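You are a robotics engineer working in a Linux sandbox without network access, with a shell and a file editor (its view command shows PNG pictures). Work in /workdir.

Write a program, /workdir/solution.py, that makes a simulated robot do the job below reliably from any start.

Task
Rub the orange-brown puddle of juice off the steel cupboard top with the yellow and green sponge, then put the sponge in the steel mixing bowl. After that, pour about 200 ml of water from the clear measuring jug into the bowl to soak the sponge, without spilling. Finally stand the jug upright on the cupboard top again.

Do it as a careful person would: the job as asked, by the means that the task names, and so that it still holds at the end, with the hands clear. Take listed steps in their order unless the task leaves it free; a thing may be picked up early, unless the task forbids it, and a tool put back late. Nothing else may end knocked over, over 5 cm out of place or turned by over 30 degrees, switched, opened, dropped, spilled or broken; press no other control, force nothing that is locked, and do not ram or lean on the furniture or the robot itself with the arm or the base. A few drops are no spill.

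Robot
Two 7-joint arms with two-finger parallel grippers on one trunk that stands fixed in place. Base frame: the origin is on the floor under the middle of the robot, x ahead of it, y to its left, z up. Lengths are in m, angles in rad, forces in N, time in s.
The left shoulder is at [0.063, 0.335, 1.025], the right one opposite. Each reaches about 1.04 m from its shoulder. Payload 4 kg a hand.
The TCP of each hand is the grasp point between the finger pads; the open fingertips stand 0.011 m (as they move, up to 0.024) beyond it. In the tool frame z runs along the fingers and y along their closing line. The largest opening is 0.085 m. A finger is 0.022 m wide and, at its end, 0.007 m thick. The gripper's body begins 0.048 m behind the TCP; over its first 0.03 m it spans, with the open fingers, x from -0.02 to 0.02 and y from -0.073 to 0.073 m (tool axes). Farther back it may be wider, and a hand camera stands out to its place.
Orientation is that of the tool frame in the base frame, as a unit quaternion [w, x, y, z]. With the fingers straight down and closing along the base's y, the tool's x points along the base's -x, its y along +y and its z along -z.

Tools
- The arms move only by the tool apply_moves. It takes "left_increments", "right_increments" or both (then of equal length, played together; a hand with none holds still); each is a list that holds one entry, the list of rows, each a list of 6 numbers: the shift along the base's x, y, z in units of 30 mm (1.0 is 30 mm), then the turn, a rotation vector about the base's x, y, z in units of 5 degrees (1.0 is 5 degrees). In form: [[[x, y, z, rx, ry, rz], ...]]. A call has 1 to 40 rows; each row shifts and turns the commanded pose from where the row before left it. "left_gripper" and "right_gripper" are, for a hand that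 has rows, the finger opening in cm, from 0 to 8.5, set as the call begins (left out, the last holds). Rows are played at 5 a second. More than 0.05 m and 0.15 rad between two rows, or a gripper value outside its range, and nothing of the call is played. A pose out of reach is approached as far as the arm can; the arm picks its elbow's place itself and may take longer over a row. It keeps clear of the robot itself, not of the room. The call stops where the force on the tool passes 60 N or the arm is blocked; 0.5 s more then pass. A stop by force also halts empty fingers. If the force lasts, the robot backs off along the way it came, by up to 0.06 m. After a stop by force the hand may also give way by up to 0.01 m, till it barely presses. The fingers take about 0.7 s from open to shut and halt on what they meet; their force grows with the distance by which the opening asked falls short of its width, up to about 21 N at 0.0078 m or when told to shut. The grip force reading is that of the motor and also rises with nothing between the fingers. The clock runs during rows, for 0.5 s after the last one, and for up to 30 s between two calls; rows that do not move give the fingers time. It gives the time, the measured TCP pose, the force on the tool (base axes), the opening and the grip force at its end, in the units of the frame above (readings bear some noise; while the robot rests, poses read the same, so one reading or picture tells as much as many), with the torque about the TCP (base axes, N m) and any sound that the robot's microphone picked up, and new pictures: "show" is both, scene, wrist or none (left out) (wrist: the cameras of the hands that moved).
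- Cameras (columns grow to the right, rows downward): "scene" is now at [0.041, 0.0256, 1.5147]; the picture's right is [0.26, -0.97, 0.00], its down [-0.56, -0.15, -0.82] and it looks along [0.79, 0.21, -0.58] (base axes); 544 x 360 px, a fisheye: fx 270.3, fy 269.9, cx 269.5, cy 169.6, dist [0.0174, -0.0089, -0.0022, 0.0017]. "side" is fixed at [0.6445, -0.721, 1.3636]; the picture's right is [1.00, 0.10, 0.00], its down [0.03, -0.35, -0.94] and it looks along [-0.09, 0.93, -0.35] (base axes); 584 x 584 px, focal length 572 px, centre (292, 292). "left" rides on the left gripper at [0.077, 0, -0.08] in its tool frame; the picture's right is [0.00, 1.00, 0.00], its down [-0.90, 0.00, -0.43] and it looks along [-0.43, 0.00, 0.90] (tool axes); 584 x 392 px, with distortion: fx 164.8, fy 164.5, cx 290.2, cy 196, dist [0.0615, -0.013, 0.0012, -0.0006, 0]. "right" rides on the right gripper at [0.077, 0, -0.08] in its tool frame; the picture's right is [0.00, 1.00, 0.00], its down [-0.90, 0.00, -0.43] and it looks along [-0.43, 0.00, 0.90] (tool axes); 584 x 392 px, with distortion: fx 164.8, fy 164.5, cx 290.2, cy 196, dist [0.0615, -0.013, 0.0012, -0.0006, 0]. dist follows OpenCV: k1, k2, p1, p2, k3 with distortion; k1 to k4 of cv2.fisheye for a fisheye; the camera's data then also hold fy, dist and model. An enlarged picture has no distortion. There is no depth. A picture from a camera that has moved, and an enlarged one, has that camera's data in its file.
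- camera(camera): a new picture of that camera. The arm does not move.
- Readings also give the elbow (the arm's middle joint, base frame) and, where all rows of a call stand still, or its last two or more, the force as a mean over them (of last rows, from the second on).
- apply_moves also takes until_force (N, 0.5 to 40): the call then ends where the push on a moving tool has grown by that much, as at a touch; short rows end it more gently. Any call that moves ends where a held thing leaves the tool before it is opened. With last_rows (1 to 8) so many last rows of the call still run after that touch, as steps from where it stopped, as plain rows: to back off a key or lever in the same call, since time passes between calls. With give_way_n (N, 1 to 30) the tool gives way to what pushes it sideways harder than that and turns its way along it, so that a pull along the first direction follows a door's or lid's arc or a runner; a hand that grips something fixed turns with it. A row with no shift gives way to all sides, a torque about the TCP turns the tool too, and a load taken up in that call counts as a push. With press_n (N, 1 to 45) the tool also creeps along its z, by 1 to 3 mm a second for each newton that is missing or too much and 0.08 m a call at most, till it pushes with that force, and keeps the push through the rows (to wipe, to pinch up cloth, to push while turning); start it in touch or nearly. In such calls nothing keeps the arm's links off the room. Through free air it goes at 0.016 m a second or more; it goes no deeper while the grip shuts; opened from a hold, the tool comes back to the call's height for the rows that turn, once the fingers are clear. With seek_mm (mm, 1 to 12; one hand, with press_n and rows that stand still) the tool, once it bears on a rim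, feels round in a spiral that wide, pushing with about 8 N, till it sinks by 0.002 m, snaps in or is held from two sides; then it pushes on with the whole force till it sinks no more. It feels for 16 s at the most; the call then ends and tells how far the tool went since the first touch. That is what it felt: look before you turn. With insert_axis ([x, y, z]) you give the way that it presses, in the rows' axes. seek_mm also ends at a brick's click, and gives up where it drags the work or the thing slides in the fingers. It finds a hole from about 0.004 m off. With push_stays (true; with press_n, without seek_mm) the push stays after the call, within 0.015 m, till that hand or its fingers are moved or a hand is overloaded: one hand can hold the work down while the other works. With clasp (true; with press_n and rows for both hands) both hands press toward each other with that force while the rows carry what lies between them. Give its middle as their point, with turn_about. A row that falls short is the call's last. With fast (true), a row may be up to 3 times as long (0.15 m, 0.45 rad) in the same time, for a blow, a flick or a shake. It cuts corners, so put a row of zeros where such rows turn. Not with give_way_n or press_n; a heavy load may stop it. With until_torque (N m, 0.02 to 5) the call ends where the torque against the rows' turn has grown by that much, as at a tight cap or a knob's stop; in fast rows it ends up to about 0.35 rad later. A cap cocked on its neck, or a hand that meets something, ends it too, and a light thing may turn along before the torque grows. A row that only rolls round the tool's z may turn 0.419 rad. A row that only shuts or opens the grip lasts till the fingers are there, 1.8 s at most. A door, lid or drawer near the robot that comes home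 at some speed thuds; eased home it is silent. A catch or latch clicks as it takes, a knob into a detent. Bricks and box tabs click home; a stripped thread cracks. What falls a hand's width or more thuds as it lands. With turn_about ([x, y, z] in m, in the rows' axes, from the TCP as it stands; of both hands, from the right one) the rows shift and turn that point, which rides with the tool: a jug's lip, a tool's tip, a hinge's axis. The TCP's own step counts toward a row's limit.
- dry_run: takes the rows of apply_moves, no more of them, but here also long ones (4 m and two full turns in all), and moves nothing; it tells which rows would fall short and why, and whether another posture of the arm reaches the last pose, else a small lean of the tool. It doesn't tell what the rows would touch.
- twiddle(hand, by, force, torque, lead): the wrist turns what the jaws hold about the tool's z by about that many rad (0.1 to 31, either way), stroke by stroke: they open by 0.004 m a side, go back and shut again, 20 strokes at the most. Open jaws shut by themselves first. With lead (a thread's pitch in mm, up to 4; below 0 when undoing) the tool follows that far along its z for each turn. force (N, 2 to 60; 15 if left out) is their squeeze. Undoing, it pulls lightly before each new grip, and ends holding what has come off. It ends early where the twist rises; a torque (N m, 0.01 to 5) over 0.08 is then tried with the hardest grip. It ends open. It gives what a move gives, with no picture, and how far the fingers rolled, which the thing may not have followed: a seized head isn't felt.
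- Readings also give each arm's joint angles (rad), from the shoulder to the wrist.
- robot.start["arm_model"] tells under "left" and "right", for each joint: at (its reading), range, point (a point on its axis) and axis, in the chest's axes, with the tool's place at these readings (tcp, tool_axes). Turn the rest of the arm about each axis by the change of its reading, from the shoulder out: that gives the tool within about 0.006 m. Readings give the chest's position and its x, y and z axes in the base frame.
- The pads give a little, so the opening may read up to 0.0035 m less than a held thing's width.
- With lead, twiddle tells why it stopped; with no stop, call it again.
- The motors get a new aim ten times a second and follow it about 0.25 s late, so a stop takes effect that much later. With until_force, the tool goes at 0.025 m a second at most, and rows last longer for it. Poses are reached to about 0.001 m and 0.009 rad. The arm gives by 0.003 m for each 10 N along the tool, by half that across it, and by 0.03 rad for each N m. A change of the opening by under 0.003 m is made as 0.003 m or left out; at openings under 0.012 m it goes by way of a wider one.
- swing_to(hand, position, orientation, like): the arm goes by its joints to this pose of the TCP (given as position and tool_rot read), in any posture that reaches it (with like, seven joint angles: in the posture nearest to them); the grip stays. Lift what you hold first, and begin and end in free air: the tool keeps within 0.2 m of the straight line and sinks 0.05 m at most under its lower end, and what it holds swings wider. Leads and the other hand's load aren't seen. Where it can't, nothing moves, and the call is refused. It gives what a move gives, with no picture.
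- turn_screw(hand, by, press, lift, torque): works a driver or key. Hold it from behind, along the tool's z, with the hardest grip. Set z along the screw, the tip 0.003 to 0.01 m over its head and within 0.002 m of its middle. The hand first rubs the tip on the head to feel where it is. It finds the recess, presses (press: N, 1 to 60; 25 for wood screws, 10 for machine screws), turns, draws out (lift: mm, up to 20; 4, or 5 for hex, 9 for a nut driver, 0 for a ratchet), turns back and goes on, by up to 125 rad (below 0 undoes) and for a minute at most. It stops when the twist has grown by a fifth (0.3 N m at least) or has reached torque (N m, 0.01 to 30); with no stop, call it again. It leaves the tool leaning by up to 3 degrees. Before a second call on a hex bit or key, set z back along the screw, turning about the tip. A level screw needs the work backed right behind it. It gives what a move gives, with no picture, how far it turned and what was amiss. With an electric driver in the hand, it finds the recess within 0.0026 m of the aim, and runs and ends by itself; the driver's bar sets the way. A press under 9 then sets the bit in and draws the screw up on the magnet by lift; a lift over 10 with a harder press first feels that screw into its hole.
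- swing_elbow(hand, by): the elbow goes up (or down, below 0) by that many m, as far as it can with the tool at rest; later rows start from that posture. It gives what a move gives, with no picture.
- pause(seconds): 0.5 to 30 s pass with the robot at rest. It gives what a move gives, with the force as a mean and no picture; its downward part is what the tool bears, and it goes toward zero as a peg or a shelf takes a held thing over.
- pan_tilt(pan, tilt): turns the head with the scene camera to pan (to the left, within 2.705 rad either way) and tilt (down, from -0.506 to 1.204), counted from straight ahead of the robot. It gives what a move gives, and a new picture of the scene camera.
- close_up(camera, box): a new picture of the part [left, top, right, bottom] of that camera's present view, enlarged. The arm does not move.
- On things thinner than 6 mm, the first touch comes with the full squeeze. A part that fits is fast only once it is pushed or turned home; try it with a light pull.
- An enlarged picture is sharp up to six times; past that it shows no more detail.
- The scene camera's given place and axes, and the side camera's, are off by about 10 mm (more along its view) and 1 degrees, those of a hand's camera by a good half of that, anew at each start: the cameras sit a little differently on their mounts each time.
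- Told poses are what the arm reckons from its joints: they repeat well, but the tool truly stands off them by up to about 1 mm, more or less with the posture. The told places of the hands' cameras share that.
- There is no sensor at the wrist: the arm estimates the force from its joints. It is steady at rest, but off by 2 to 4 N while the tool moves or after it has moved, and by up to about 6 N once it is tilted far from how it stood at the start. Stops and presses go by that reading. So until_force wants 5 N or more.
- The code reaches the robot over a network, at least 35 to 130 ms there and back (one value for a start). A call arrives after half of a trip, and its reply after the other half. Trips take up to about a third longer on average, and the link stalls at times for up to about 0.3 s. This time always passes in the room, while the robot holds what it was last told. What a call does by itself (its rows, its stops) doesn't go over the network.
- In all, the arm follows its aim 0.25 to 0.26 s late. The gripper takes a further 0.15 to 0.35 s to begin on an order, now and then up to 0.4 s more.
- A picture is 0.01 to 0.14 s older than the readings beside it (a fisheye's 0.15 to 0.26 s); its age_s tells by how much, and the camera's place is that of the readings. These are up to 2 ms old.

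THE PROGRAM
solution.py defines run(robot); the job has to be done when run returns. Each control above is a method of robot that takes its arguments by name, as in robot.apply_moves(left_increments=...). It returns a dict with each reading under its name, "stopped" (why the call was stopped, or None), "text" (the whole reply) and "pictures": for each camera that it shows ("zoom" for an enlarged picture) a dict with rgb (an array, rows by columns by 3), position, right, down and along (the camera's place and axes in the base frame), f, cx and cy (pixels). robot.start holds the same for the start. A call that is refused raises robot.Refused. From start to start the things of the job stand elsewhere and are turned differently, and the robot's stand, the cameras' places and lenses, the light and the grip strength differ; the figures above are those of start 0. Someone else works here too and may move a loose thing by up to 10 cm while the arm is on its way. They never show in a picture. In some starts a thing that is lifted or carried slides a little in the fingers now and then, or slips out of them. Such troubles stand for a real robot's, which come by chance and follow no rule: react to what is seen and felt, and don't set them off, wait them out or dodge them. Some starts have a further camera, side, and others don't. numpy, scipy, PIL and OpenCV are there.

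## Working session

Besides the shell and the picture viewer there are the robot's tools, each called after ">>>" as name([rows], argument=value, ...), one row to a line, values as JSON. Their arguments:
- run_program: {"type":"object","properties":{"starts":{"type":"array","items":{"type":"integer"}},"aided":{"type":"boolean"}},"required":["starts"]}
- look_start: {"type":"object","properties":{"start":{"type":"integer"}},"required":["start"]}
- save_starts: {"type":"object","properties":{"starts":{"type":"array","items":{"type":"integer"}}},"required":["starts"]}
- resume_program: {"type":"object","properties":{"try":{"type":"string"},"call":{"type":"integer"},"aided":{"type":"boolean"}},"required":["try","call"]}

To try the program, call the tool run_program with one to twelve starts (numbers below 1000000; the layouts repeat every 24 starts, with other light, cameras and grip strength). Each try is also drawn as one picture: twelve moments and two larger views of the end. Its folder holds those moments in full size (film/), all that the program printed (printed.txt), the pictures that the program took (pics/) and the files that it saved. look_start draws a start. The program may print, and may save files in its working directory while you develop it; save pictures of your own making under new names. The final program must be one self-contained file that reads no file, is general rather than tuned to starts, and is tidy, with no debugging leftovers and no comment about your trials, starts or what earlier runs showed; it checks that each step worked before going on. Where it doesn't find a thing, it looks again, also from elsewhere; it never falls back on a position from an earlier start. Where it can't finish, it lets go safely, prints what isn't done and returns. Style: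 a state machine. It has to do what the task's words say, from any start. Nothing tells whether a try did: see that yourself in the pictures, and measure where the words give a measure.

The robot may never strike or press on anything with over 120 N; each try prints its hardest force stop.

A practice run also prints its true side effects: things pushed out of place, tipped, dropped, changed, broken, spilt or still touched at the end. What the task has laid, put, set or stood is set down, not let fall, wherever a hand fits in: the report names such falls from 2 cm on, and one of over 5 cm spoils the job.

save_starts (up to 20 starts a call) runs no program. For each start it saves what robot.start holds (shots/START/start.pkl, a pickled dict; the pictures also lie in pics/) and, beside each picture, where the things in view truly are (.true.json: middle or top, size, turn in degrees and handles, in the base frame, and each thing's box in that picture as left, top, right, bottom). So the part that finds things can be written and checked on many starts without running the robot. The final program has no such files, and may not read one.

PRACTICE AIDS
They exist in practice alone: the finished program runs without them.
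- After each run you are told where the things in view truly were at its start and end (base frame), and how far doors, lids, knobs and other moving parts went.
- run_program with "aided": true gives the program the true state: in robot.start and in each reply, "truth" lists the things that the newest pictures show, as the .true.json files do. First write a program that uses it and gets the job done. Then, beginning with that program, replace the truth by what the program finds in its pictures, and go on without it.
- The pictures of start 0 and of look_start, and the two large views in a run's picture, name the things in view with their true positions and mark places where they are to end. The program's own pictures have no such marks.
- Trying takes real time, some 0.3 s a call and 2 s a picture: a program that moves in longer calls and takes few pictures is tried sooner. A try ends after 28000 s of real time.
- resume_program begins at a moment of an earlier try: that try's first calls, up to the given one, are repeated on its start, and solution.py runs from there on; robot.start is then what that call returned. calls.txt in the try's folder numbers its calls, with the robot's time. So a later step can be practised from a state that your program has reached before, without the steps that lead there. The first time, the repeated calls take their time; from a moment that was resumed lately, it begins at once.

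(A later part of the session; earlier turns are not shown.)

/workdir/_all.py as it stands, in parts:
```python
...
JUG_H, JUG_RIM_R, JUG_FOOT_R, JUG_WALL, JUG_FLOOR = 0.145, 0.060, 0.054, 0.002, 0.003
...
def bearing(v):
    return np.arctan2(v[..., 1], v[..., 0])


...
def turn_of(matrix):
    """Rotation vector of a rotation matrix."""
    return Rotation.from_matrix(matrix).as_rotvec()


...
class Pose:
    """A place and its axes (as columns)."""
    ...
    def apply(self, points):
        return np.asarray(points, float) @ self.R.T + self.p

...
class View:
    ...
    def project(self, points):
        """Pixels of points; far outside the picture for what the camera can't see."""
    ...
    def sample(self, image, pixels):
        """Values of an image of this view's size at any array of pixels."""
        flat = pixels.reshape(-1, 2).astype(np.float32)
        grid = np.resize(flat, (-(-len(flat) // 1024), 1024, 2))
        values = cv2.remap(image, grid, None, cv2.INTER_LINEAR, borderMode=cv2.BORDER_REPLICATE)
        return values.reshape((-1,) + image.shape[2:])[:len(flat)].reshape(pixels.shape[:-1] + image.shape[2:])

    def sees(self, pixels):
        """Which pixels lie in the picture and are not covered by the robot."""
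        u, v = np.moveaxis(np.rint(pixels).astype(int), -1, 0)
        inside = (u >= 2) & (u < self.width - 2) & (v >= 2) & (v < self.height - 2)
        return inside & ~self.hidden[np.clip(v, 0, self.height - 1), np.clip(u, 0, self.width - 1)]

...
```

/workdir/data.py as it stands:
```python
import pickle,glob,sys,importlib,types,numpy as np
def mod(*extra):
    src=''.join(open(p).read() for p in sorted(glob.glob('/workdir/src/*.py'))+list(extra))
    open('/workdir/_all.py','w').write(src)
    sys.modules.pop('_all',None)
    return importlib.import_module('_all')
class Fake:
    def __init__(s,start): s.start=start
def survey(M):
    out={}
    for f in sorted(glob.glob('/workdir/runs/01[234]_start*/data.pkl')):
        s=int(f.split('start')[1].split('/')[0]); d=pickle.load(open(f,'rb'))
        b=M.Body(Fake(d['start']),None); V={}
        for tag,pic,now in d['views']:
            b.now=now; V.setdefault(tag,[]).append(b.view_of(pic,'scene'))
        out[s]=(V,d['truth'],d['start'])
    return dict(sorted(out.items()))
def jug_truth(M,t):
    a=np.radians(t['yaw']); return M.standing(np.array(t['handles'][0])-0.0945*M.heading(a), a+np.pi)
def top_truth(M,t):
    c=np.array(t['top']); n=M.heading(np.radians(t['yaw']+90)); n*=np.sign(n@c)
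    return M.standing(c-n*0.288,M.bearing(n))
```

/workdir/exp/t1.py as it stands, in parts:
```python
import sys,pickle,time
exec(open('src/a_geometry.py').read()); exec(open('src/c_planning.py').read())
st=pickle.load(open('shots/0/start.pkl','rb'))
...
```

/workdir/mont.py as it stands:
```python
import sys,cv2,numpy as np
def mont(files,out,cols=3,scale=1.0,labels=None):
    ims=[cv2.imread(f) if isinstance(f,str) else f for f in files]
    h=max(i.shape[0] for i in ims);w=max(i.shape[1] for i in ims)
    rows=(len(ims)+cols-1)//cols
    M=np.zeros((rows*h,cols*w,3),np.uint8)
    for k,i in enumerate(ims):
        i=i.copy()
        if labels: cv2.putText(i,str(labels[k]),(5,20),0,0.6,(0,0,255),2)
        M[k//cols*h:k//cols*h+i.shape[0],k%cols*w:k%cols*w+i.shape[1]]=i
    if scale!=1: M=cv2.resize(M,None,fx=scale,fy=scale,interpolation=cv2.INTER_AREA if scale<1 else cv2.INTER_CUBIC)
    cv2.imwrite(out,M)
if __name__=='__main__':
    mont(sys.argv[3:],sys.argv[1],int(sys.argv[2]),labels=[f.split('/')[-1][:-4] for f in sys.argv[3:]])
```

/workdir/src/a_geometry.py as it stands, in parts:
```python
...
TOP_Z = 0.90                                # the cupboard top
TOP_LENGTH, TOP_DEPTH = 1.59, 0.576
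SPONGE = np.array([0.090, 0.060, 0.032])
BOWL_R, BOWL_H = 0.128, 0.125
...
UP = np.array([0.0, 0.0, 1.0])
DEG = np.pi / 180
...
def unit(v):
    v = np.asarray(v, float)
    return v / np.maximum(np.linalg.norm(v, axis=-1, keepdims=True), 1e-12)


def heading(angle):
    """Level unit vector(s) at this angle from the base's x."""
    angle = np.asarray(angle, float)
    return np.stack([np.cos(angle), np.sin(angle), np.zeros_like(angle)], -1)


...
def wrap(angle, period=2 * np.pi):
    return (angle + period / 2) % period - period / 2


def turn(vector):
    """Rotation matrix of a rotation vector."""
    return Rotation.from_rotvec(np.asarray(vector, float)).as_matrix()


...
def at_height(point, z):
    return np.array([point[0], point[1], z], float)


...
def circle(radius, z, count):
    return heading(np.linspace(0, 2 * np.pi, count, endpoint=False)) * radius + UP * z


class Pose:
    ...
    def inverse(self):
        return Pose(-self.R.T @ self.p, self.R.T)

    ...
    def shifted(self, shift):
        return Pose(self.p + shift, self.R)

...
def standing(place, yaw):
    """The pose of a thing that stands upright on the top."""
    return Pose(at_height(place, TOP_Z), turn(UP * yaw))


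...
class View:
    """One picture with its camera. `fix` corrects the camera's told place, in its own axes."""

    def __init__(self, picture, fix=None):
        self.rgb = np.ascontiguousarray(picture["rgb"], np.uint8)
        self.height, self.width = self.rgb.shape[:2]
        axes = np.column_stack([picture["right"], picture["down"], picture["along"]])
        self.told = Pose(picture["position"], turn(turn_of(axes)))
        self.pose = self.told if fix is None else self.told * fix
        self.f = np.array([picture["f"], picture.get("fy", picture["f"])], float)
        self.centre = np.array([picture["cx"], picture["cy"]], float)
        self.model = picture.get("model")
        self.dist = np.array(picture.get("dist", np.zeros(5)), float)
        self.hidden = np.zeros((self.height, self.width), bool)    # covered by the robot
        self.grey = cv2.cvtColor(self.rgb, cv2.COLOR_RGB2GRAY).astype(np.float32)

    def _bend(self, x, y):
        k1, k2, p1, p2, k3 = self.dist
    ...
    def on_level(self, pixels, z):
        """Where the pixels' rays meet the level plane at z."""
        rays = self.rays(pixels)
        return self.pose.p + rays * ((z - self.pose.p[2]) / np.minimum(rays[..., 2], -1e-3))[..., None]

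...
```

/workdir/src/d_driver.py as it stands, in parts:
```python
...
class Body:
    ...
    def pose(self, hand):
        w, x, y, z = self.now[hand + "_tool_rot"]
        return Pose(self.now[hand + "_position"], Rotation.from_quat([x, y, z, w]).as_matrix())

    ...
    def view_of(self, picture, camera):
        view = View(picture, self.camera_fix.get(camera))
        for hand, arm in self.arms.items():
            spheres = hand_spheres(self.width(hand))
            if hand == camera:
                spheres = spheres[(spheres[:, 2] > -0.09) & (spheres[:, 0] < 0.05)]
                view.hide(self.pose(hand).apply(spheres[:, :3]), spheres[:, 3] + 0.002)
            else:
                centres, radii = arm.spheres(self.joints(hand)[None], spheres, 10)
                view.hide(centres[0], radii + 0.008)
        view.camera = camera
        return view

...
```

View /workdir/v/m.png

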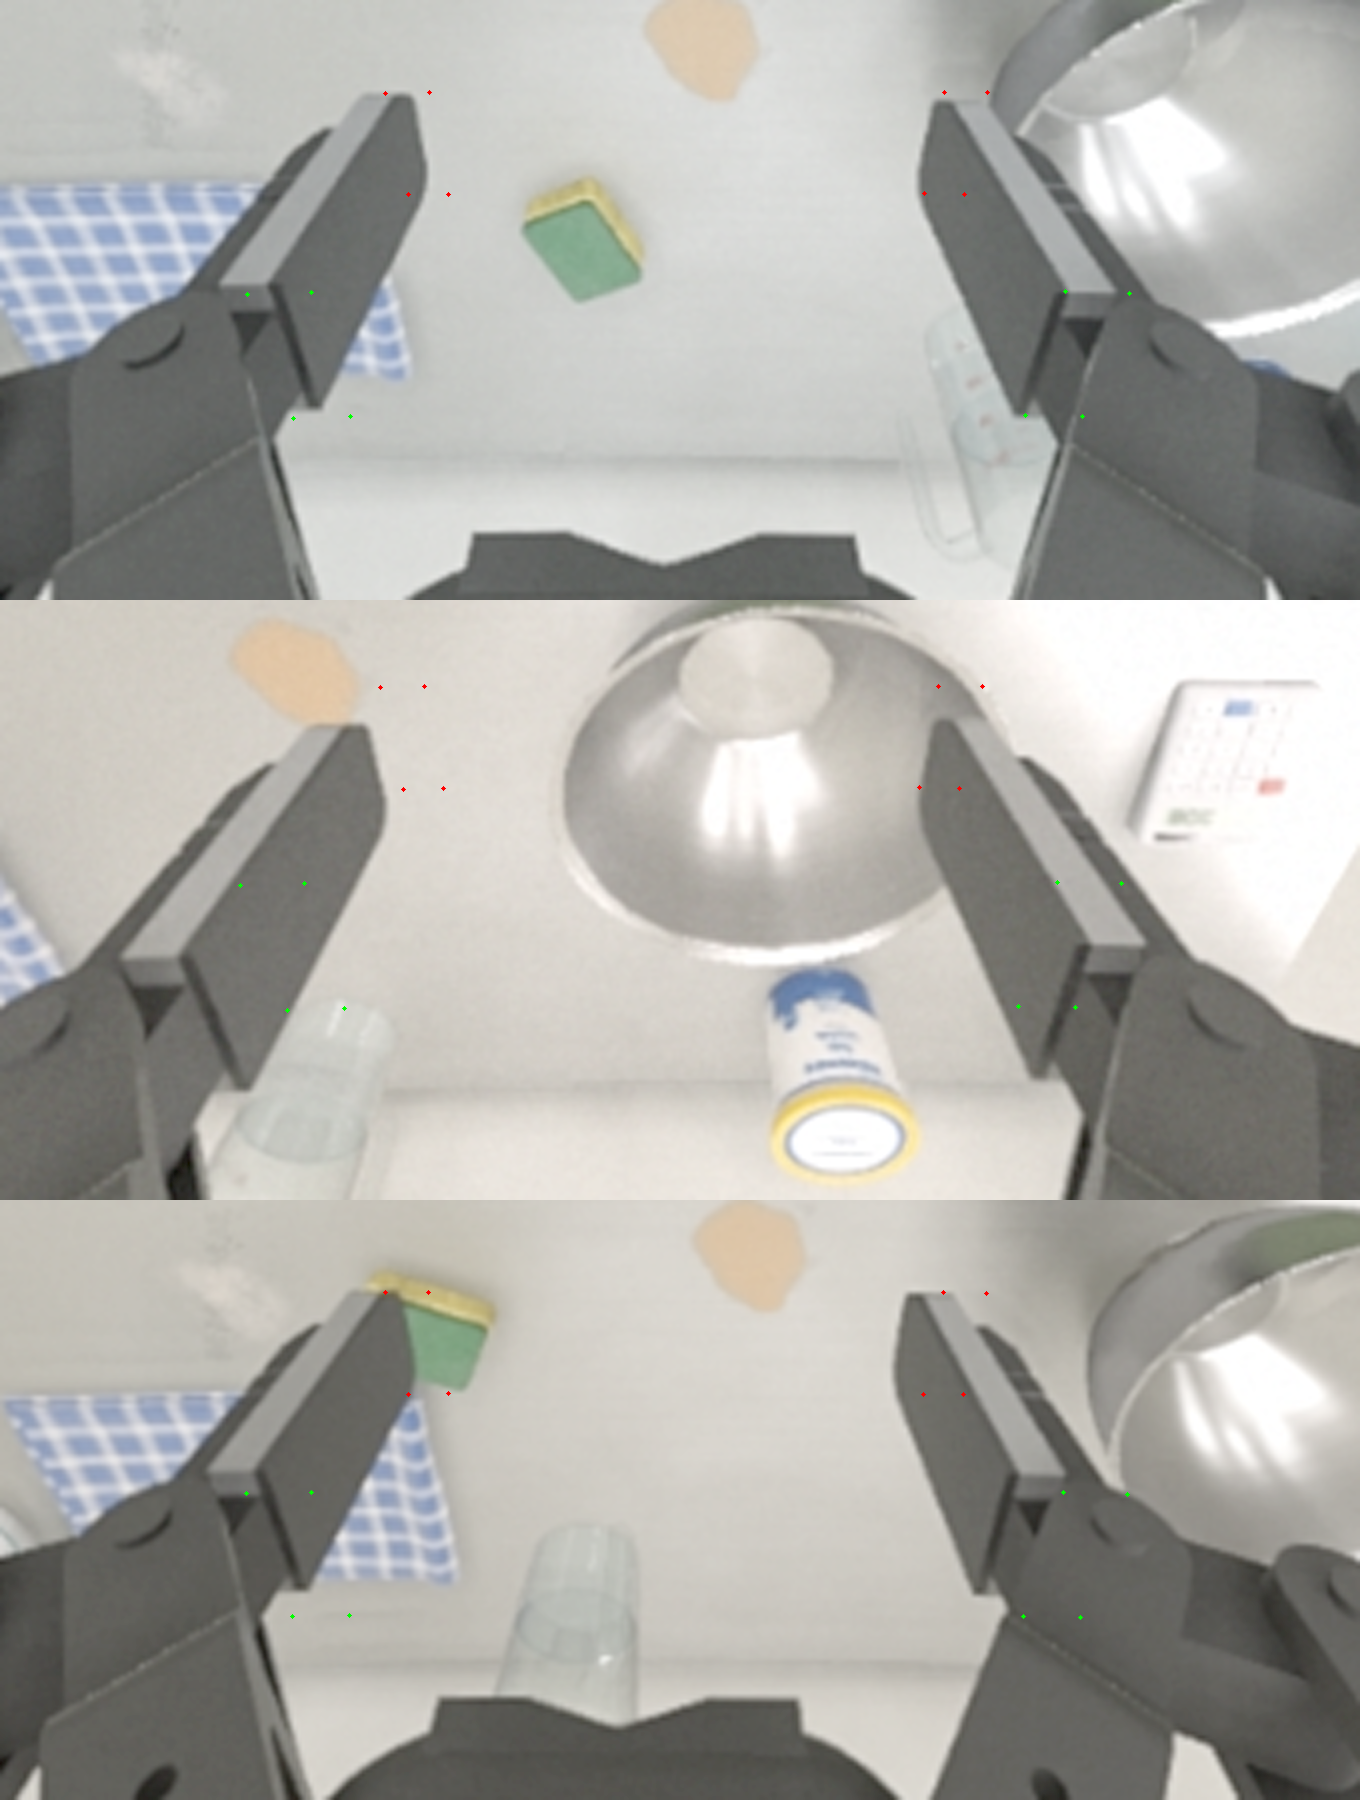

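```bash
cd /workdir && cat > exp/v3.py <<'EOF'
import sys; sys.path.insert(0,'/workdir')
import data,cv2,numpy as np
from mont import mont
M=data.mod(); D=data.survey(M)
ims=[]
for s in D:
    V,T,_=D[s]; v=V['head'][1]; top=data.top_truth(M,T['steel cupboard top'])
    L=np.log(cv2.GaussianBlur(v.rgb.astype(np.float32),(0,0),0.7)+4); C=np.dstack([L[...,0]-L[...,1],L[...,1]-L[...,2]])
    a,b=np.meshgrid(np.arange(0.02,0.55,0.01),np.arange(-0.7,0.7,0.01)); px=v.project(top.apply(np.stack([a,b,0*a],-1)))
    bg=np.median(v.sample(C,px)[v.sees(px)],axis=0); C-=bg
    J=data.jug_truth(M,T['measuring jug']); S=np.array(T['sponge']['centre'])
    def around(P,r):
        u,w=v.project(P).astype(int); return C[w-r:w+r+1,u-r:u+r+1].reshape(-1,2)
    j=around(J.p+[0,0,0.06],10); sp=around(S,18); pu=around(top.apply([0.08,-0.025,0]),15)
    print(s,'bg',bg.round(2),'jug',np.median(j,0).round(3),'green',sp[np.argsort(sp[:,0])[:60]].mean(0).round(2),'yel',sp[np.argsort(-sp[:,1])[:40]].mean(0).round(2),'pud',pu[np.argsort(-pu[:,0])[:150]].mean(0).round(2))
    if s in(1,9,16,4,8,20):
        im=np.dstack([128-C[...,1]*800,128+0*C[...,0],128+C[...,0]*1000]).clip(0,255).astype(np.uint8); ims.append(im[60:260])
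mont(ims,'v/m.png',2,1.3)
EOF
python3 exp/v3.py
```

```text
0 bg [-0.01  0.02] jug [-0.042 -0.004] green [-0.38  0.25] yel [0.07 0.52] pud [0.17 0.19]
1 bg [0.06 0.07] jug [-0.048 -0.   ] green [-0.38  0.26] yel [0.02 0.51] pud [0.17 0.2 ]
2 bg [-0.02  0.03] jug [-0.035 -0.003] green [-0.39  0.27] yel [0.08 0.52] pud [0.17 0.2 ]
3 bg [0.01 0.05] jug [-0.035  0.   ] green [-0.37  0.25] yel [0.07 0.53] pud [0.17 0.2 ]
4 bg [0.01 0.04] jug [-0.05  -0.005] green [-0.35  0.24] yel [0.07 0.52] pud [0.16 0.2 ]
5 bg [0.01 0.03] jug [-0.05  -0.004] green [-0.35  0.24] yel [0.06 0.51] pud [0.16 0.19]
6 bg [0.03 0.06] jug [-0.038 -0.005] green [-0.46  0.32] yel [0.07 0.5 ] pud [0.16 0.19]
7 bg [-0.01  0.03] jug [-0.042  0.003] green [-0.4   0.28] yel [0.08 0.54] pud [0.16 0.19]
8 bg [0.05 0.07] jug [-0.048 -0.006] green [-0.34  0.25] yel [0.04 0.51] pud [0.16 0.19]
9 bg [0.03 0.09] jug [-0.042 -0.004] green [-0.32  0.23] yel [0.08 0.52] pud [0.16 0.21]
10 bg [0.05 0.15] jug [-0.057 -0.006] green [-0.42  0.31] yel [0.06 0.51] pud [0.16 0.2 ]
11 bg [-0.01  0.02] jug [-0.041 -0.001] green [-0.4   0.27] yel [0.09 0.53] pud [0.17 0.2 ]
12 bg [0.04 0.11] jug [-0.043 -0.004] green [-0.42  0.3 ] yel [0.07 0.53] pud [0.16 0.2 ]
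13 bg [-0.03  0.  ] jug [-0.048 -0.003] green [-0.39  0.26] yel [0.08 0.51] pud [0.17 0.19]
14 bg [-0.05 -0.01] jug [-0.033 -0.   ] green [-0.35  0.24] yel [0.05 0.51] pud [0.17 0.19]
15 bg [-0.    0.08] jug [-0.045 -0.006] green [-0.43  0.3 ] yel [0.08 0.55] pud [0.17 0.2 ]
16 bg [0.   0.03] jug [-0.045  0.   ] green [-0.38  0.26] yel [0.08 0.52] pud [0.16 0.2 ]
17 bg [0.   0.03] jug [-0.056 -0.004] green [-0.34  0.23] yel [0.06 0.51] pud [0.16 0.19]
18 bg [0.04 0.07] jug [-0.045 -0.002] green [-0.38  0.25] yel [0.07 0.51] pud [0.17 0.21]
20 bg [0.01 0.04] jug [-0.045 -0.002] green [-0.41  0.28] yel [0.09 0.53] pud [0.17 0.2 ]
21 bg [0.02 0.05] jug [-0.041 -0.003] green [-0.35  0.25] yel [0.05 0.53] pud [0.16 0.18]
22 bg [0.04 0.07] jug [-0.049 -0.007] green [-0.39  0.28] yel [0.08 0.53] pud [0.16 0.19]
23 bg [0.01 0.09] jug [-0.049 -0.004] green [-0.4   0.29] yel [0.08 0.52] pud [0.15 0.19]
33 bg [-0.    0.04] jug [-0.046 -0.002] green [-0.33  0.22] yel [0.07 0.51] pud [0.17 0.2 ]
```

View /workdir/v/m.png

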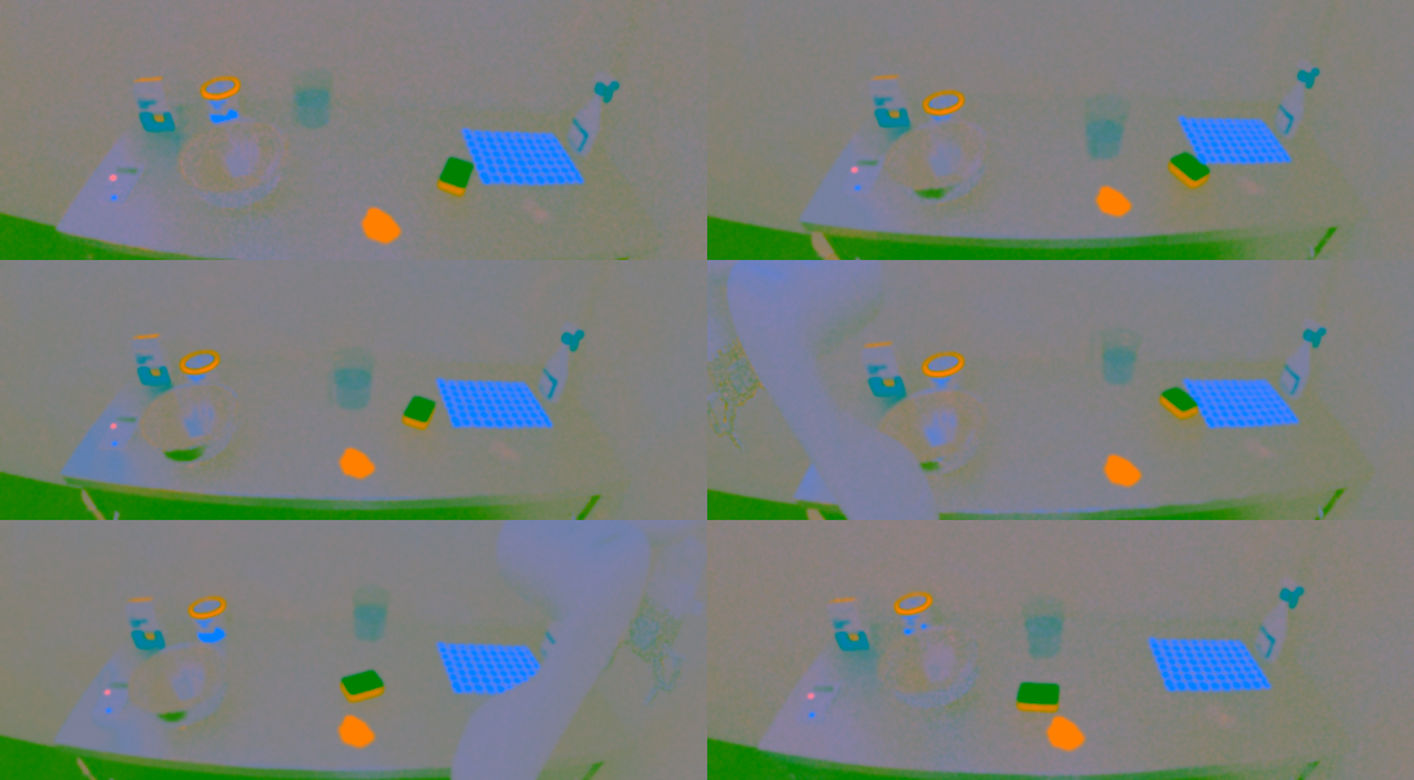

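```bash
cd /workdir && python3 - <<'EOF'
s=open('src/a_geometry.py').read()
s=s.replace('''    def __init__(self, picture, fix=None):
        self.rgb''','''    def __init__(self, picture, camera, fix=None):
        self.camera = camera
        self.rgb''')
s=s.replace('''        self.grey = cv2.cvtColor(self.rgb, cv2.COLOR_RGB2GRAY).astype(np.float32)
''','''        self.grey = cv2.cvtColor(self.rgb, cv2.COLOR_RGB2GRAY).astype(np.float32)
        self.pixels = np.dstack(np.meshgrid(np.arange(self.width), np.arange(self.height)))
''')
open('src/a_geometry.py','w').write(s)
s=open('src/d_driver.py').read()
s=s.replace("View(picture, self.camera_fix.get(camera))","View(picture, camera, self.camera_fix.get(camera))").replace("        view.camera = camera\n","")
open('src/d_driver.py','w').write(s)
EOF
cat > src/b_vision.py <<'EOF'


# ------------------------------------------------------------------ finding things

def climb(score, best, spread, rounds=12, count=100):
    """Evolution strategy: the values near `best` that score highest, and their score."""
    rng = np.random.default_rng(0)
    mean, cover = np.asarray(best, float), np.diag(np.square(spread))
    for _ in range(rounds):
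        tries = np.vstack([best, rng.multivariate_normal(mean, cover, count, method="eigh")])
        scores = score(tries)
        elite = tries[np.argsort(-scores)[:count // 7]]
        cover = 0.3 * cover + 0.7 * (elite - mean).T @ (elite - mean) / len(elite)
        best, mean = elite[0], elite.mean(0)
    return best, float(scores.max())


def best_of(score, tries):
    scores = np.concatenate([score(tries[i:i + 1000]) for i in range(0, len(tries), 1000)])
    return tries[scores.argmax()]


def grid(*axes):
    return np.stack(np.meshgrid(*axes, indexing="ij"), -1).reshape(-1, len(axes))


def around(middle, reach, step):
    return middle + np.arange(-round(reach / step), round(reach / step) + 1) * step


def on_top(top, points, margin=0.0):
    local = top.inverse().apply(points)
    return (np.abs(local[..., 0] - TOP_DEPTH / 2) < TOP_DEPTH / 2 + margin) \
        & (np.abs(local[..., 1]) < TOP_LENGTH / 2 + margin)


def places_on_top(top, step):
    return top.apply(grid(np.arange(0, TOP_DEPTH, step), around(0, TOP_LENGTH / 2, step), [0]))


def tints(view, top):
    """Two pictures: how much redder than green, and greener than blue, than the steel it is."""
    logs = np.log(cv2.GaussianBlur(view.rgb.astype(np.float32), (0, 0), 0.7) + 4)
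    ratios = logs[..., :2] - logs[..., 1:]
    steel = (view.grey > 60) & ~view.hidden
    flat = steel & on_top(top, view.on_level(view.pixels, TOP_Z), -0.02)
    ratios -= np.median(ratios[flat if flat.sum() > 2000 else steel], axis=0)
    ratios[view.hidden | (view.grey < 25)] = 0
    return ratios[..., 0], ratios[..., 1]


def blobs(mask, least):
    """The connected parts of a mask with at least so many pixels, the largest first."""
    labels, _ = ndimage.label(mask)
    sizes = np.bincount(labels.ravel())[1:]
    return [labels == i + 1 for i in np.argsort(-sizes) if sizes[i] >= least]


class Lines:
    """How clearly an edge or a thin line runs through each place of a view, and which way."""

    def __init__(self, view, blur, faintest=2.0):
        self.view = view
        smooth = cv2.GaussianBlur(np.log(view.grey + 10), (0, 0), min(blur, 1.0))
        gx, gy = cv2.Scharr(smooth, -1, 1, 0), cv2.Scharr(smooth, -1, 0, 1)
        power = gx * gx + gy * gy
        grain = np.median(power[~view.hidden & (view.grey > 25)])
        field = np.dstack([gy * gy - gx * gx, -2 * gx * gy]) / (power + faintest ** 2 * grain)[..., None]
        self.field = cv2.GaussianBlur(field.astype(np.float32), (0, 0), blur)

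    def support(self, points, tangents):
        """For each point of a curve: 1 on a clear line along it, 0 on none or where unseen."""
        pixels = self.view.project(points)
        dx, dy = np.moveaxis(unit(self.view.project(points + 0.0005 * tangents) - pixels), -1, 0)
        field = self.view.sample(self.field, pixels)
        return (field[..., 0] * (dx * dx - dy * dy) + field[..., 1] * 2 * dx * dy) * self.view.sees(pixels)


def find_top(view):
    """The top's pose, by the step from bright steel to the dark cupboard under its front edge."""
    bright = cv2.GaussianBlur(np.log(view.grey + 10), (0, 0), 1.0)

    def step(points, toward):
        inner, outer = view.project(points + 0.02 * toward), view.project(points - 0.02 * toward)
        seen = view.sees(inner) & view.sees(outer) & (view.sample(view.grey, outer) > 12)
        return np.clip(view.sample(bright, inner) - view.sample(bright, outer), -0.5, 0.5) * seen

    def front(tries):
        inward = heading(tries[:, :1])
        along = np.cross(UP, inward) * np.linspace(-0.7, 0.7, 60)[:, None]
        return step(inward * tries[:, 1:, None] + along + UP * (TOP_Z - TOP_APRON), inward).mean(1)

    rough = best_of(front, grid(around(0, np.pi, 2 * DEG), np.arange(0.25, 0.9, 0.015)))
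    (angle, distance), contrast = climb(front, rough, [1 * DEG, 0.01], 6)
    if contrast < 0.15:
        return None
    edge = standing(heading(angle) * distance, angle)
    shifts = around(0, 0.3, 0.005)
    ends = edge.apply(grid(np.linspace(0.02, 0.3, 15), shifts + TOP_LENGTH / 2, [0]))
    return edge.shifted(edge.R[:, 1] * shifts[step(ends, -edge.R[:, 1]).reshape(15, -1).sum(0).argmax()])


def find_juice(view, top, faintest=0.06):
    """Places on the top that are orange-brown, 2 mm apart, and the same for each patch of them."""
    red, yellow = tints(view, top)
    orange = ((red > faintest) & (yellow > 0.5 * red) & (yellow < 2.2 * red)).astype(np.float32)
    places = places_on_top(top, 0.002).reshape(len(np.arange(0, TOP_DEPTH, 0.002)), -1, 3)
    pixels = view.project(places)
    return [places[patch] for patch in blobs((view.sample(orange, pixels) > 0.5) & view.sees(pixels), 4)]


class Sponge:
    """Where the sponge lies: its middle, the way of its long side, its length, width and height."""

    def __init__(self, pose, size):
        self.pose, self.size = pose, size


def find_sponge(view, top):
    """Fits a green and yellow block, lying on any of its sides, to the colours in the view."""
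    red, yellow = tints(view, top)
    colours = 1 * ((red < -0.14) & (yellow > 0.09)) + 2 * ((yellow > 0.3) & (red >= -0.14) & (red < 0.4 * yellow))
    places = view.on_level(view.pixels, TOP_Z + 0.02)
    best, found = 0.5, None
    for blob in blobs(ndimage.binary_closing((colours > 0) & on_top(top, places, 0.05), iterations=2), 40)[:5]:
        middle = np.median(places[blob], axis=0)
        near = np.flatnonzero((np.linalg.norm(places - middle, axis=-1) < 0.13) & ~view.hidden)
        near = near[np.random.default_rng(0).permutation(len(near))[:3000]]
        rays, seen = view.rays(view.pixels.reshape(-1, 2)[near]), colours.ravel()[near]
        for lying in ([0, 0, 0], [np.pi, 0, 0], [np.pi / 2, 0, 0], [0, np.pi / 2, 0]):
            size = np.abs(turn(lying)) @ SPONGE

            def agreement(tries):
                axes = turn(tries[:, 2:] * UP) @ turn(lying)
                eye = (view.pose.p - np.insert(tries[:, :2], 2, TOP_Z + size[2] / 2, 1))[:, None] @ axes
                ways = (rays @ axes).astype(np.float32) + 1e-9
                to_middle, across = -eye.astype(np.float32) / ways, SPONGE.astype(np.float32) / 2 / np.abs(ways)
                enter, leave = (to_middle - across).max(-1), (to_middle + across).min(-1)
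                drawn = (enter < leave) * np.where(eye[..., 2] + enter * ways[..., 2] > SPONGE_GREEN, 1, 2)
                both = (drawn > 0) & (seen > 0)
                return (both.sum(1) + (both & (drawn == seen)).sum(1)) / 2 / ((drawn > 0) | (seen > 0)).sum(1)

            rough = best_of(agreement, grid(middle[:1], middle[1:2], around(0, np.pi, 15 * DEG)))
            (x, y, yaw), fit = climb(agreement, rough, [0.008, 0.008, 10 * DEG], 8, 42)
            if fit > best:
                across = size[1] > size[0]
                best, found = fit, Sponge(standing([x, y], yaw + across * np.pi / 2), size[[1, 0, 2] if across else [0, 1, 2]])
            if best > 0.8:
                found.fit = best
                return found
    if found: found.fit = best
    return found


def find_bowl(view, places):
    """The bowl's place, sought among the given ones, by the ring of its rim."""
    ring = np.vstack([circle(BOWL_R, BOWL_H, 48), circle(BOWL_R - 0.007, BOWL_H, 48)])
    tangents = unit(np.cross(UP, ring))

    def rim(lines):
        return lambda tries: lines.support(np.insert(tries, 2, TOP_Z, 1)[:, None] + ring, tangents).mean(1)

    rough = best_of(rim(Lines(view, 2.0, 4.0)), places[:, :2])
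    place, fit = climb(rim(Lines(view, 1.0, 4.0)), rough, [0.004, 0.004], 6, 42)
    seen = view.sees(view.project(at_height(place, TOP_Z) + ring)).mean()
    return at_height(place, TOP_Z), fit / max(seen, 0.3), seen


TOP_APRON = 0.03
SPONGE_GREEN = 0.008
EOF
cat > exp/v4.py <<'EOF'
import sys,time; sys.path.insert(0,'/workdir')
import data,cv2,numpy as np
from mont import mont
M=data.mod(); D=data.survey(M)
np.set_printoptions(precision=0,suppress=True)
for s in D:
    V,T,_=D[s]; tt=data.top_truth(M,T['steel cupboard top']); t0=time.time()
    top=M.find_top(V['first'][0]); v=V['head'][1]; top2=M.find_top(v); t1=time.time()
    e=lambda top:(tt.inverse().apply(top.p)[:2]*1000,round(np.degrees(M.wrap(top.yaw-tt.yaw)),1))
    J=M.find_juice(v,top2); t2=time.time(); sp=M.find_sponge(v,top2); t3=time.time(); b,fit,seen=M.find_bowl(v,M.places_on_top(top2,0.006)); t4=time.time()
    K=np.array(T['sponge']['corners'])[:,:2]; (_,_),(w,h),ang=cv2.minAreaRect((K*1000).astype(np.float32)); a=np.radians(ang+(0 if w>h else 90))
    print(s,'top',*e(top),*e(top2),'juice',[len(j) for j in J][:3],tt.inverse().apply(J[0].mean(0))[:2]*1000,'sp',(sp.pose.p-T['sponge']['centre'])[:2]*1000,round(np.degrees(M.wrap(sp.pose.yaw-a,np.pi))),round(sp.fit,2),sp.size[2],'bowl',(b-T['steel mixing bowl']['centre'])[:2]*1000,round(fit,2),round(seen,2),np.diff([t0,t1,t2,t3,t4])*10)
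EOF
python3 exp/v4.py
```

```text
0 top [-8.  3.] -0.8 [-9.  7.] -0.4 juice [1441] [ 91. -15.] sp [-8.  4.] 0 0.95 0.032 bowl [-12.  -1.] 0.73 1.0 [2. 2. 2. 5.]
1 top [-38.  18.] -1.6 [-31.  40.] -2.0 juice [1457] [ 65. -14.] sp [-40.   4.] -1 0.94 0.032 bowl [-27.   4.] 0.72 1.0 [2. 1. 2. 5.]
2 top [  2. -16.] 0.4 [ 14. -11.] -0.7 juice [1536] [102. -29.] sp [  8. -17.] 0 0.92 0.032 bowl [-11.  -9.] 0.68 1.0 [2. 1. 2. 4.]
3 top [  6. -29.] -0.5 [  2. -29.] -0.5 juice [1478] [100. -44.] sp [  1. -30.] -3 0.94 0.032 bowl [ -5. -27.] 0.71 1.0 [2. 1. 2. 5.]
4 top [25.  3.] -0.2 [25. -5.] -0.0 juice [1490] [123. -30.] sp [ 28. -13.] 1 0.94 0.032 bowl [ 12. -13.] 0.69 1.0 [2. 1. 4. 6.]
5 top [14. 19.] -0.8 [12. 16.] -0.4 juice [1482] [111. -24.] sp [17. -6.] 1 0.96 0.032 bowl [ 7. -2.] 0.69 1.0 [3. 1. 3. 5.]
6 top [ 6. 14.] -1.3 [ 1. 21.] -1.1 juice [1510] [102. -30.] sp [ -0. -12.] -1 0.92 0.032 bowl [ 6. -6.] 0.65 1.0 [2. 1. 3. 5.]
7 top [ -9. -40.] -0.0 [-11. -41.] -0.1 juice [1347, 6] [ 79. -23.] sp [-16.   4.] -1 0.95 0.032 bowl [-47. -29.] 0.51 1.0 [2. 1. 2. 5.]
8 top [14. 29.] -0.6 [14. 36.] -0.5 juice [1431] [115. -13.] sp [17.  8.] 3 0.92 0.032 bowl [17.  5.] 0.7 1.0 [3. 1. 2. 5.]
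9 top [ 6. 29.] 1.5 [ 6. 24.] 1.5 juice [1517] [106.  -9.] sp [ 9. 24.] -3 0.93 0.032 bowl [-24.   1.] 0.77 0.46 [3. 1. 2. 5.]
10 top [-19.   1.] 0.1 [-18.   1.] 0.1 juice [1439, 6] [ 84. -23.] sp [-14.  -5.] -1 0.96 0.032 bowl [-19.  -7.] 0.68 1.0 [2. 2. 2. 5.]
11 top [ 5. 22.] 0.3 [ 6. 25.] 0.7 juice [1462] [104.  -2.] sp [12. 20.] 3 0.94 0.032 bowl [-11.  15.] 0.64 1.0 [2. 1. 3. 5.]
12 top [ 9. -1.] 0.4 [10.  1.] 0.1 juice [1523] [111. -29.] sp [ 15. -16.] -1 0.92 0.032 bowl [ 3. -6.] 0.69 1.0 [3. 2. 3. 5.]
13 top [-8. 14.] -0.1 [-7. 19.] -0.1 juice [1515] [ 92. -16.] sp [-2.  3.] -1 0.96 0.032 bowl [-9.  6.] 0.75 1.0 [2. 1. 3. 5.]
14 top [  3. -45.] 0.7 [  3. -44.] 0.7 juice [1438] [104. -32.] sp [ 11. -13.] -1 0.94 0.032 bowl [-11. -26.] 0.55 1.0 [2. 1. 2. 5.]
15 top [-11.  -2.] -0.3 [-19.  -4.] 0.8 juice [1506] [ 85. -30.] sp [-10. -16.] 0 0.92 0.032 bowl [-24.  -7.] 0.72 1.0 [2. 1. 3. 5.]
16 top [-4. 37.] -0.3 [ 5. 52.] -0.3 juice [1449] [105.  -1.] sp [21.  9.] -2 0.94 0.032 bowl [18. 11.] 0.72 1.0 [2. 1. 3. 5.]
17 top [-3. -5.] 1.2 [ -4. -11.] 1.1 juice [1445] [ 91. -18.] sp [1. 6.] -2 0.94 0.032 bowl [-24.  -5.] 0.62 1.0 [2. 1. 2. 5.]
18 top [4. 5.] 0.6 [-1.  1.] 0.7 juice [1494] [ 98. -20.] sp [-0.  1.] -1 0.94 0.032 bowl [-13.  -1.] 0.73 1.0 [2. 1. 2. 5.]
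20 top [-7. 10.] 0.7 [-6. 15.] 0.7 juice [1508] [ 98. -13.] sp [0. 8.] 1 0.95 0.032 bowl [-12.   5.] 0.68 1.0 [2. 1. 2. 5.]
21 top [ 2. 23.] -0.9 [ 5. 23.] -0.3 juice [1432] [101.  -8.] sp [ 6. 14.] -2 0.96 0.032 bowl [-0.  8.] 0.72 1.0 [2. 1. 3. 5.]
22 top [-12.  29.] -1.4 [-6. 33.] -0.8 juice [1412] [93.  0.] sp [-3. 18.] -2 0.95 0.032 bowl [-6. 11.] 0.71 1.0 [2. 1. 3. 5.]
23 top [22. 22.] -1.0 [23.  9.] -0.7 juice [1426] [122. -24.] sp [23. -5.] -2 0.96 0.032 bowl [20. -6.] 0.72 1.0 [2. 1. 2. 5.]
33 top [ -6. -13.] 0.1 [-7. -8.] 0.2 juice [1395] [ 88. -18.] sp [-13.  -4.] -7 0.9 0.032 bowl [-17. -24.] 0.69 0.47 [2. 1. 2. 5.]
```

```bash
cd /workdir && cat > src/b_vision2.py <<'EOF'


def jug_radius(z):
    return JUG_FOOT_R + (JUG_RIM_R - JUG_FOOT_R) * z / JUG_H


def with_tangents(curve):
    return curve, unit(np.gradient(curve, axis=0))


def jug_outline(eye):
    """The lines of the jug as seen from `eye`, in the jug's frame: points and tangents."""
    angles = np.linspace(-np.pi, np.pi, 72, endpoint=False)
    spout = np.maximum(1 - np.abs(angles) / SPOUT_WIDTH, 0) ** 1.5
    curves = [heading(angles) * (JUG_RIM_R - 0.0007 + SPOUT_OUT * spout)[:, None] + UP * JUG_H,
              circle(JUG_FOOT_R - 0.001, 0.001, 36)]
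    heights = np.linspace(0.01, JUG_H - 0.01, 16)
    for side in (-1, 1):
        graze = np.arccos(min(jug_radius(eye[2]) / np.hypot(eye[0], eye[1]), 1))
        curves.append(heading(bearing(eye) + side * graze) * jug_radius(heights)[:, None] + UP * heights[:, None])
        middle, along = with_tangents(HANDLE_LINE)
        outward = unit(np.cross(along, eye - middle))
        wide, thin = HANDLE_HALF[0] * np.array([0, 1, 0]), HANDLE_HALF[1] * np.cross(along, [0, 1, 0])
        a, b = (outward @ wide)[:, None], (outward * thin).sum(1)[:, None]
        curves.append(middle + side * (a * wide + b * thin) / np.hypot(a, b))
    return [np.vstack(part) for part in zip(*map(with_tangents, curves))]


def water_outline(pose, levels):
    """The edge of the water, level about the point of the jug's axis at each of the heights."""
    ways = heading(np.linspace(0, 2 * np.pi, 48, endpoint=False))
    levels = np.asarray(levels, float)[..., None, None]
    ways_in_jug = unit(ways @ pose.R)
    rise = -(ways @ pose.R[:, 2])[:, None] * JUG_RIM_R
    points = pose.p + pose.R[:, 2] * levels + ways * (jug_radius(levels - rise) - JUG_WALL) / np.hypot(ways_in_jug[:, :1], ways_in_jug[:, 1:2])
    return points, np.cross(UP, ways)


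def moved(pose, changes):
    """The places and axes of a pose after each of these shifts and turns (about its middle)."""
    axes = turn(changes[:, 3:]) @ pose.R
    return pose.p + changes[:, :3] + (pose.R[:, 2] - axes[:, :, 2]) * JUG_H / 2, axes


def fit_outline(lines, pose, spread, rounds=12):
    points, tangents = jug_outline(pose.inverse().apply(lines.view.pose.p))

    def score(changes):
        p, R = moved(pose, changes)
        return lines.support(points @ R.transpose(0, 2, 1) + p[:, None], tangents @ R.transpose(0, 2, 1)).mean(1)

    change, fit = climb(score, np.zeros(6), spread, rounds)
    p, R = moved(pose, change[None])
    return Pose(p[0], R[0]), fit


def jug_candidates(view, top):
    """Places where the top looks faintly blue-green over a jug's width, the likeliest first."""
    red, yellow = tints(view, top)
    glassy = np.where((red > -0.13) & (np.abs(yellow) < 0.035), np.clip(-red, -0.03, 0.04), -0.02).astype(np.float32)
    glassy = cv2.GaussianBlur(glassy, (0, 0), 1.0)
    places = places_on_top(top, 0.008)
    toward = unit((view.pose.p - places) * [1, 1, 0])[:, None]
    aside = np.cross(UP, toward)

    def tint(body):
        points = places[:, None] + toward * body[:, :1] + aside * body[:, 1:2] + UP * body[:, 2:]
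        return view.sample(glassy, view.project(points))

    inside = tint(grid([-0.035, 0.035], [-0.04, 0, 0.04], [0.005, 0.035, 0.065]))
    outside = tint(np.vstack([grid([0], [-0.075, 0.075], [0.005, 0.035, 0.065]), grid([0.075], [-0.02, 0.02], [0])]))
    scores, found = inside.mean(1) - 0.7 * np.maximum(outside, 0).mean(1), []
    while len(found) < 3 and scores.max() > 0.008:
        found.append(places[scores.argmax()]); found[-1]=np.r_[found[-1],scores.max()]
        scores[np.linalg.norm(places - found[-1][:3], axis=1) < 0.1] = 0
    return found


SPOUT_WIDTH, SPOUT_OUT = 32 * DEG, 0.0145
HANDLE_HALF = (0.011, 0.0055)
HANDLE_LINE = np.array([[-r, 0, z] for r, z in
                        [(0.066, 0.1285), (0.073, 0.1315), (0.081, 0.133), (0.089, 0.131), (0.0945, 0.1255), (0.097, 0.118)]
                        + [(0.0935 + 0.031 * z, z) for z in np.linspace(0.11, 0.03, 14)]])
EOF
cat > exp/v5.py <<'EOF'
import sys,time; sys.path.insert(0,'/workdir')
import data,cv2,numpy as np
from mont import mont
M=data.mod(); D=data.survey(M)
np.set_printoptions(precision=1,suppress=True)
ims=[]
for s in D:
    V,T,_=D[s]; v=V['head'][1]; top=M.find_top(v); J=data.jug_truth(M,T['measuring jug'])
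    c=M.jug_candidates(v,top)
    z=V['jug'][0]; t0=time.time()
    P=M.standing(c[0][:3],J.yaw)
    for blur,sp in((8,[.01,.01,.004,0,0,0.02]),(3,[.003,.003,.002,.005,.005,0.03]),(1.5,[.001,.001,.001,.005,.005,0.02])):
        L=M.Lines(z,blur); P,fit=M.fit_outline(L,P,sp)
    lv=np.arange(0.02,0.13,0.00025); w=L.support(*M.water_outline(P,lv)).mean(1); level=lv[w.argmax()]
    print(s,[(np.round((k[:2]-J.p[:2])*1000).tolist(),round(k[3],3)) for k in c],'fit',round(fit,2),(P.p-J.p)*1000,np.degrees(M.turn_of(P.R@J.R.T)),'level',round(level*1000,1),round(w.max(),2),round(time.time()-t0,1))
    if s in map(int,sys.argv[1:]):
        im=z.rgb[:,:,::-1].astype(float); im=np.clip((im-np.median(im))*2.5+140,0,255).astype(np.uint8); im=cv2.resize(im,None,fx=1.4,fy=1.4,interpolation=cv2.INTER_CUBIC)
        for pts,col in((P.apply(M.jug_outline(P.inverse().apply(z.pose.p))[0]),(0,0,255)),(M.water_outline(P,level)[0],(255,0,0))):
            for p in z.project(pts): cv2.circle(im,tuple(np.rint((p+.5)*1.4-.5).astype(int)),1,col,-1)
        ims.append(im[50:700,30:730])
mont(ims,'v/m.png',2)
EOF
python3 exp/v5.py 9 16 2 22
```

```text
0 [([19.0, 5.0], np.float64(0.033)), ([115.0, 36.0], np.float64(0.018)), ([-107.0, 278.0], np.float64(0.017))] fit 0.51 [ 27.6   5.8 -20.2] [ 0.8 -2.2 -2.4] level 71.8 0.69 0.2
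1 [([-14.0, 2.0], np.float64(0.034)), ([-199.0, 409.0], np.float64(0.019)), ([-118.0, 6.0], np.float64(0.014))] fit 0.5 [ -0.8  -1.3 -23.2] [ 1.3 -1.5 -2.4] level 72.8 0.58 0.2
2 [([28.0, -9.0], np.float64(0.032)), ([-190.0, 586.0], np.float64(0.016)), ([-76.0, 9.0], np.float64(0.011))] fit 0.52 [ 32.6 -18.8 -11.7] [-1.3 -2.8 -2. ] level 68.0 0.65 0.1
3 [([24.0, -32.0], np.float64(0.033)), ([-194.0, 602.0], np.float64(0.019)), ([-72.0, 1.0], np.float64(0.014))] fit 0.52 [ 30.9 -39.3 -19. ] [-1.4 -2.  -0.6] level 72.5 0.7 0.2
4 [([35.0, -12.0], np.float64(0.035)), ([139.0, -28.0], np.float64(0.019)), ([51.0, 628.0], np.float64(0.013))] fit 0.54 [ 52.6 -20.3 -18.4] [-0.4 -1.  -0.3] level 60.5 0.7 0.2
5 [([28.0, -6.0], np.float64(0.035)), ([132.0, 1.0], np.float64(0.018)), ([-72.0, 499.0], np.float64(0.017))] fit 0.42 [31.6 -4.3 -3.8] [ 0.4 -2.4 -2.5] level 58.3 0.54 0.2
6 [([17.0, -15.0], np.float64(0.034)), ([121.0, -33.0], np.float64(0.018)), ([267.0, 844.0], np.float64(0.012))] fit 0.57 [  7.9 -17.1  -0.1] [-0.2 -0.7 -1. ] level 66.0 0.59 0.2
7 [([-8.0, 1.0], np.float64(0.033)), ([-167.0, 681.0], np.float64(0.019)), ([88.0, -31.0], np.float64(0.015))] fit 0.45 [ 31.5 -17.9 -44.5] [-1.3 -1.6 -0.8] level 55.8 0.5 0.2
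8 [([42.0, 15.0], np.float64(0.034)), ([146.0, 6.0], np.float64(0.018)), ([240.0, 789.0], np.float64(0.015))] fit 0.57 [ 50.3   4.3 -15.6] [ 1.7 -2.2 -1.8] level 74.0 0.72 0.2
9 [([11.0, 34.0], np.float64(0.034)), ([-78.0, -13.0], np.float64(0.014))] fit 0.53 [17.5 31.  -7.9] [ 1.1 -2.6  5.4] level 68.3 0.66 0.1
10 [([-3.0, -4.0], np.float64(0.034)), ([101.0, -11.0], np.float64(0.013)), ([283.0, 869.0], np.float64(0.012))] fit 0.55 [  8.7  -7.2 -17.4] [-0.1 -1.1 -1.2] level 70.5 0.71 0.2
11 [([24.0, 29.0], np.float64(0.029)), ([120.0, -2.0], np.float64(0.018)), ([-121.0, 779.0], np.float64(0.014))] fit 0.59 [ 44.8  11.6 -20.7] [-0.2 -2.5  3.4] level 75.0 0.66 0.2
12 [([38.0, -10.0], np.float64(0.032)), ([142.0, -10.0], np.float64(0.019)), ([-67.0, 654.0], np.float64(0.012))] fit 0.54 [ 34.4 -15.5  -3.6] [-1.2 -2.8 -2.5] level 70.5 0.67 0.2
13 [([11.0, -5.0], np.float64(0.035)), ([107.0, -38.0], np.float64(0.021)), ([-172.0, 779.0], np.float64(0.018))] fit 0.54 [ 22.7  -2.6 -12.3] [-0.4 -1.8  1. ] level 59.5 0.51 0.2
14 [([29.0, -17.0], np.float64(0.029)), ([-187.0, 572.0], np.float64(0.016)), ([-75.0, -19.0], np.float64(0.013))] fit 0.41 [ 46.8 -25.6 -18.5] [-1.8 -3.2  0. ] level 69.8 0.54 0.1
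15 [([18.0, -15.0], np.float64(0.033)), ([-143.0, 623.0], np.float64(0.019)), ([-79.0, 23.0], np.float64(0.014))] fit 0.47 [  7.  -12.8  -9. ] [-0.8 -2.1 -2.3] level 74.8 0.62 0.2
16 [([34.0, -9.0], np.float64(0.034)), ([-10.0, 82.0], np.float64(0.015)), ([654.0, 571.0], np.float64(0.013))] fit 0.54 [36.3 -5.  -3.4] [-0.8 -2.4  1.1] level 73.8 0.61 0.2
17 [([5.0, 12.0], np.float64(0.033)), ([109.0, -2.0], np.float64(0.015)), ([262.0, 745.0], np.float64(0.009))] fit 0.47 [ 18.8   0.  -22. ] [-0.7 -1.1  0.9] level 55.3 0.6 0.1
18 [([11.0, 9.0], np.float64(0.034)), ([-220.0, 566.0], np.float64(0.016)), ([-93.0, -0.0], np.float64(0.013))] fit 0.52 [ 30.7  -2.4 -18. ] [-0.9 -2.2  0.8] level 59.0 0.64 0.2
20 [([23.0, 6.0], np.float64(0.034)), ([-119.0, 532.0], np.float64(0.02)), ([127.0, 15.0], np.float64(0.019))] fit 0.54 [ 27.6   6.  -13.7] [-0.1 -2.3  0.1] level 75.3 0.61 0.2
21 [([26.0, 14.0], np.float64(0.031)), ([-130.0, 607.0], np.float64(0.014)), ([-69.0, 47.0], np.float64(0.013))] fit 0.43 [ 44.7   8.8 -18.9] [ 0.4 -2.9 -0. ] level 60.5 0.57 0.1
22 [([7.0, 15.0], np.float64(0.034)), ([-48.0, 639.0], np.float64(0.017)), ([111.0, 5.0], np.float64(0.016))] fit 0.42 [ 25.2  14.4 -18.6] [1.3 1.6 0.7] level 68.5 0.66 0.2
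23 [([49.0, -13.0], np.float64(0.035)), ([-32.0, 564.0], np.float64(0.019)), ([-47.0, 20.0], np.float64(0.014))] fit 0.53 [ 44.4 -10.5 -10.4] [ 0.5 -1.   5.5] level 71.0 0.7 0.2
33 [([-8.0, -2.0], np.float64(0.031)), ([-98.0, -48.0], np.float64(0.012))] fit 0.46 [ 38.7  19.2 -33.8] [ 0.6 -2.4  2.2] level 59.0 0.69 0.2
```

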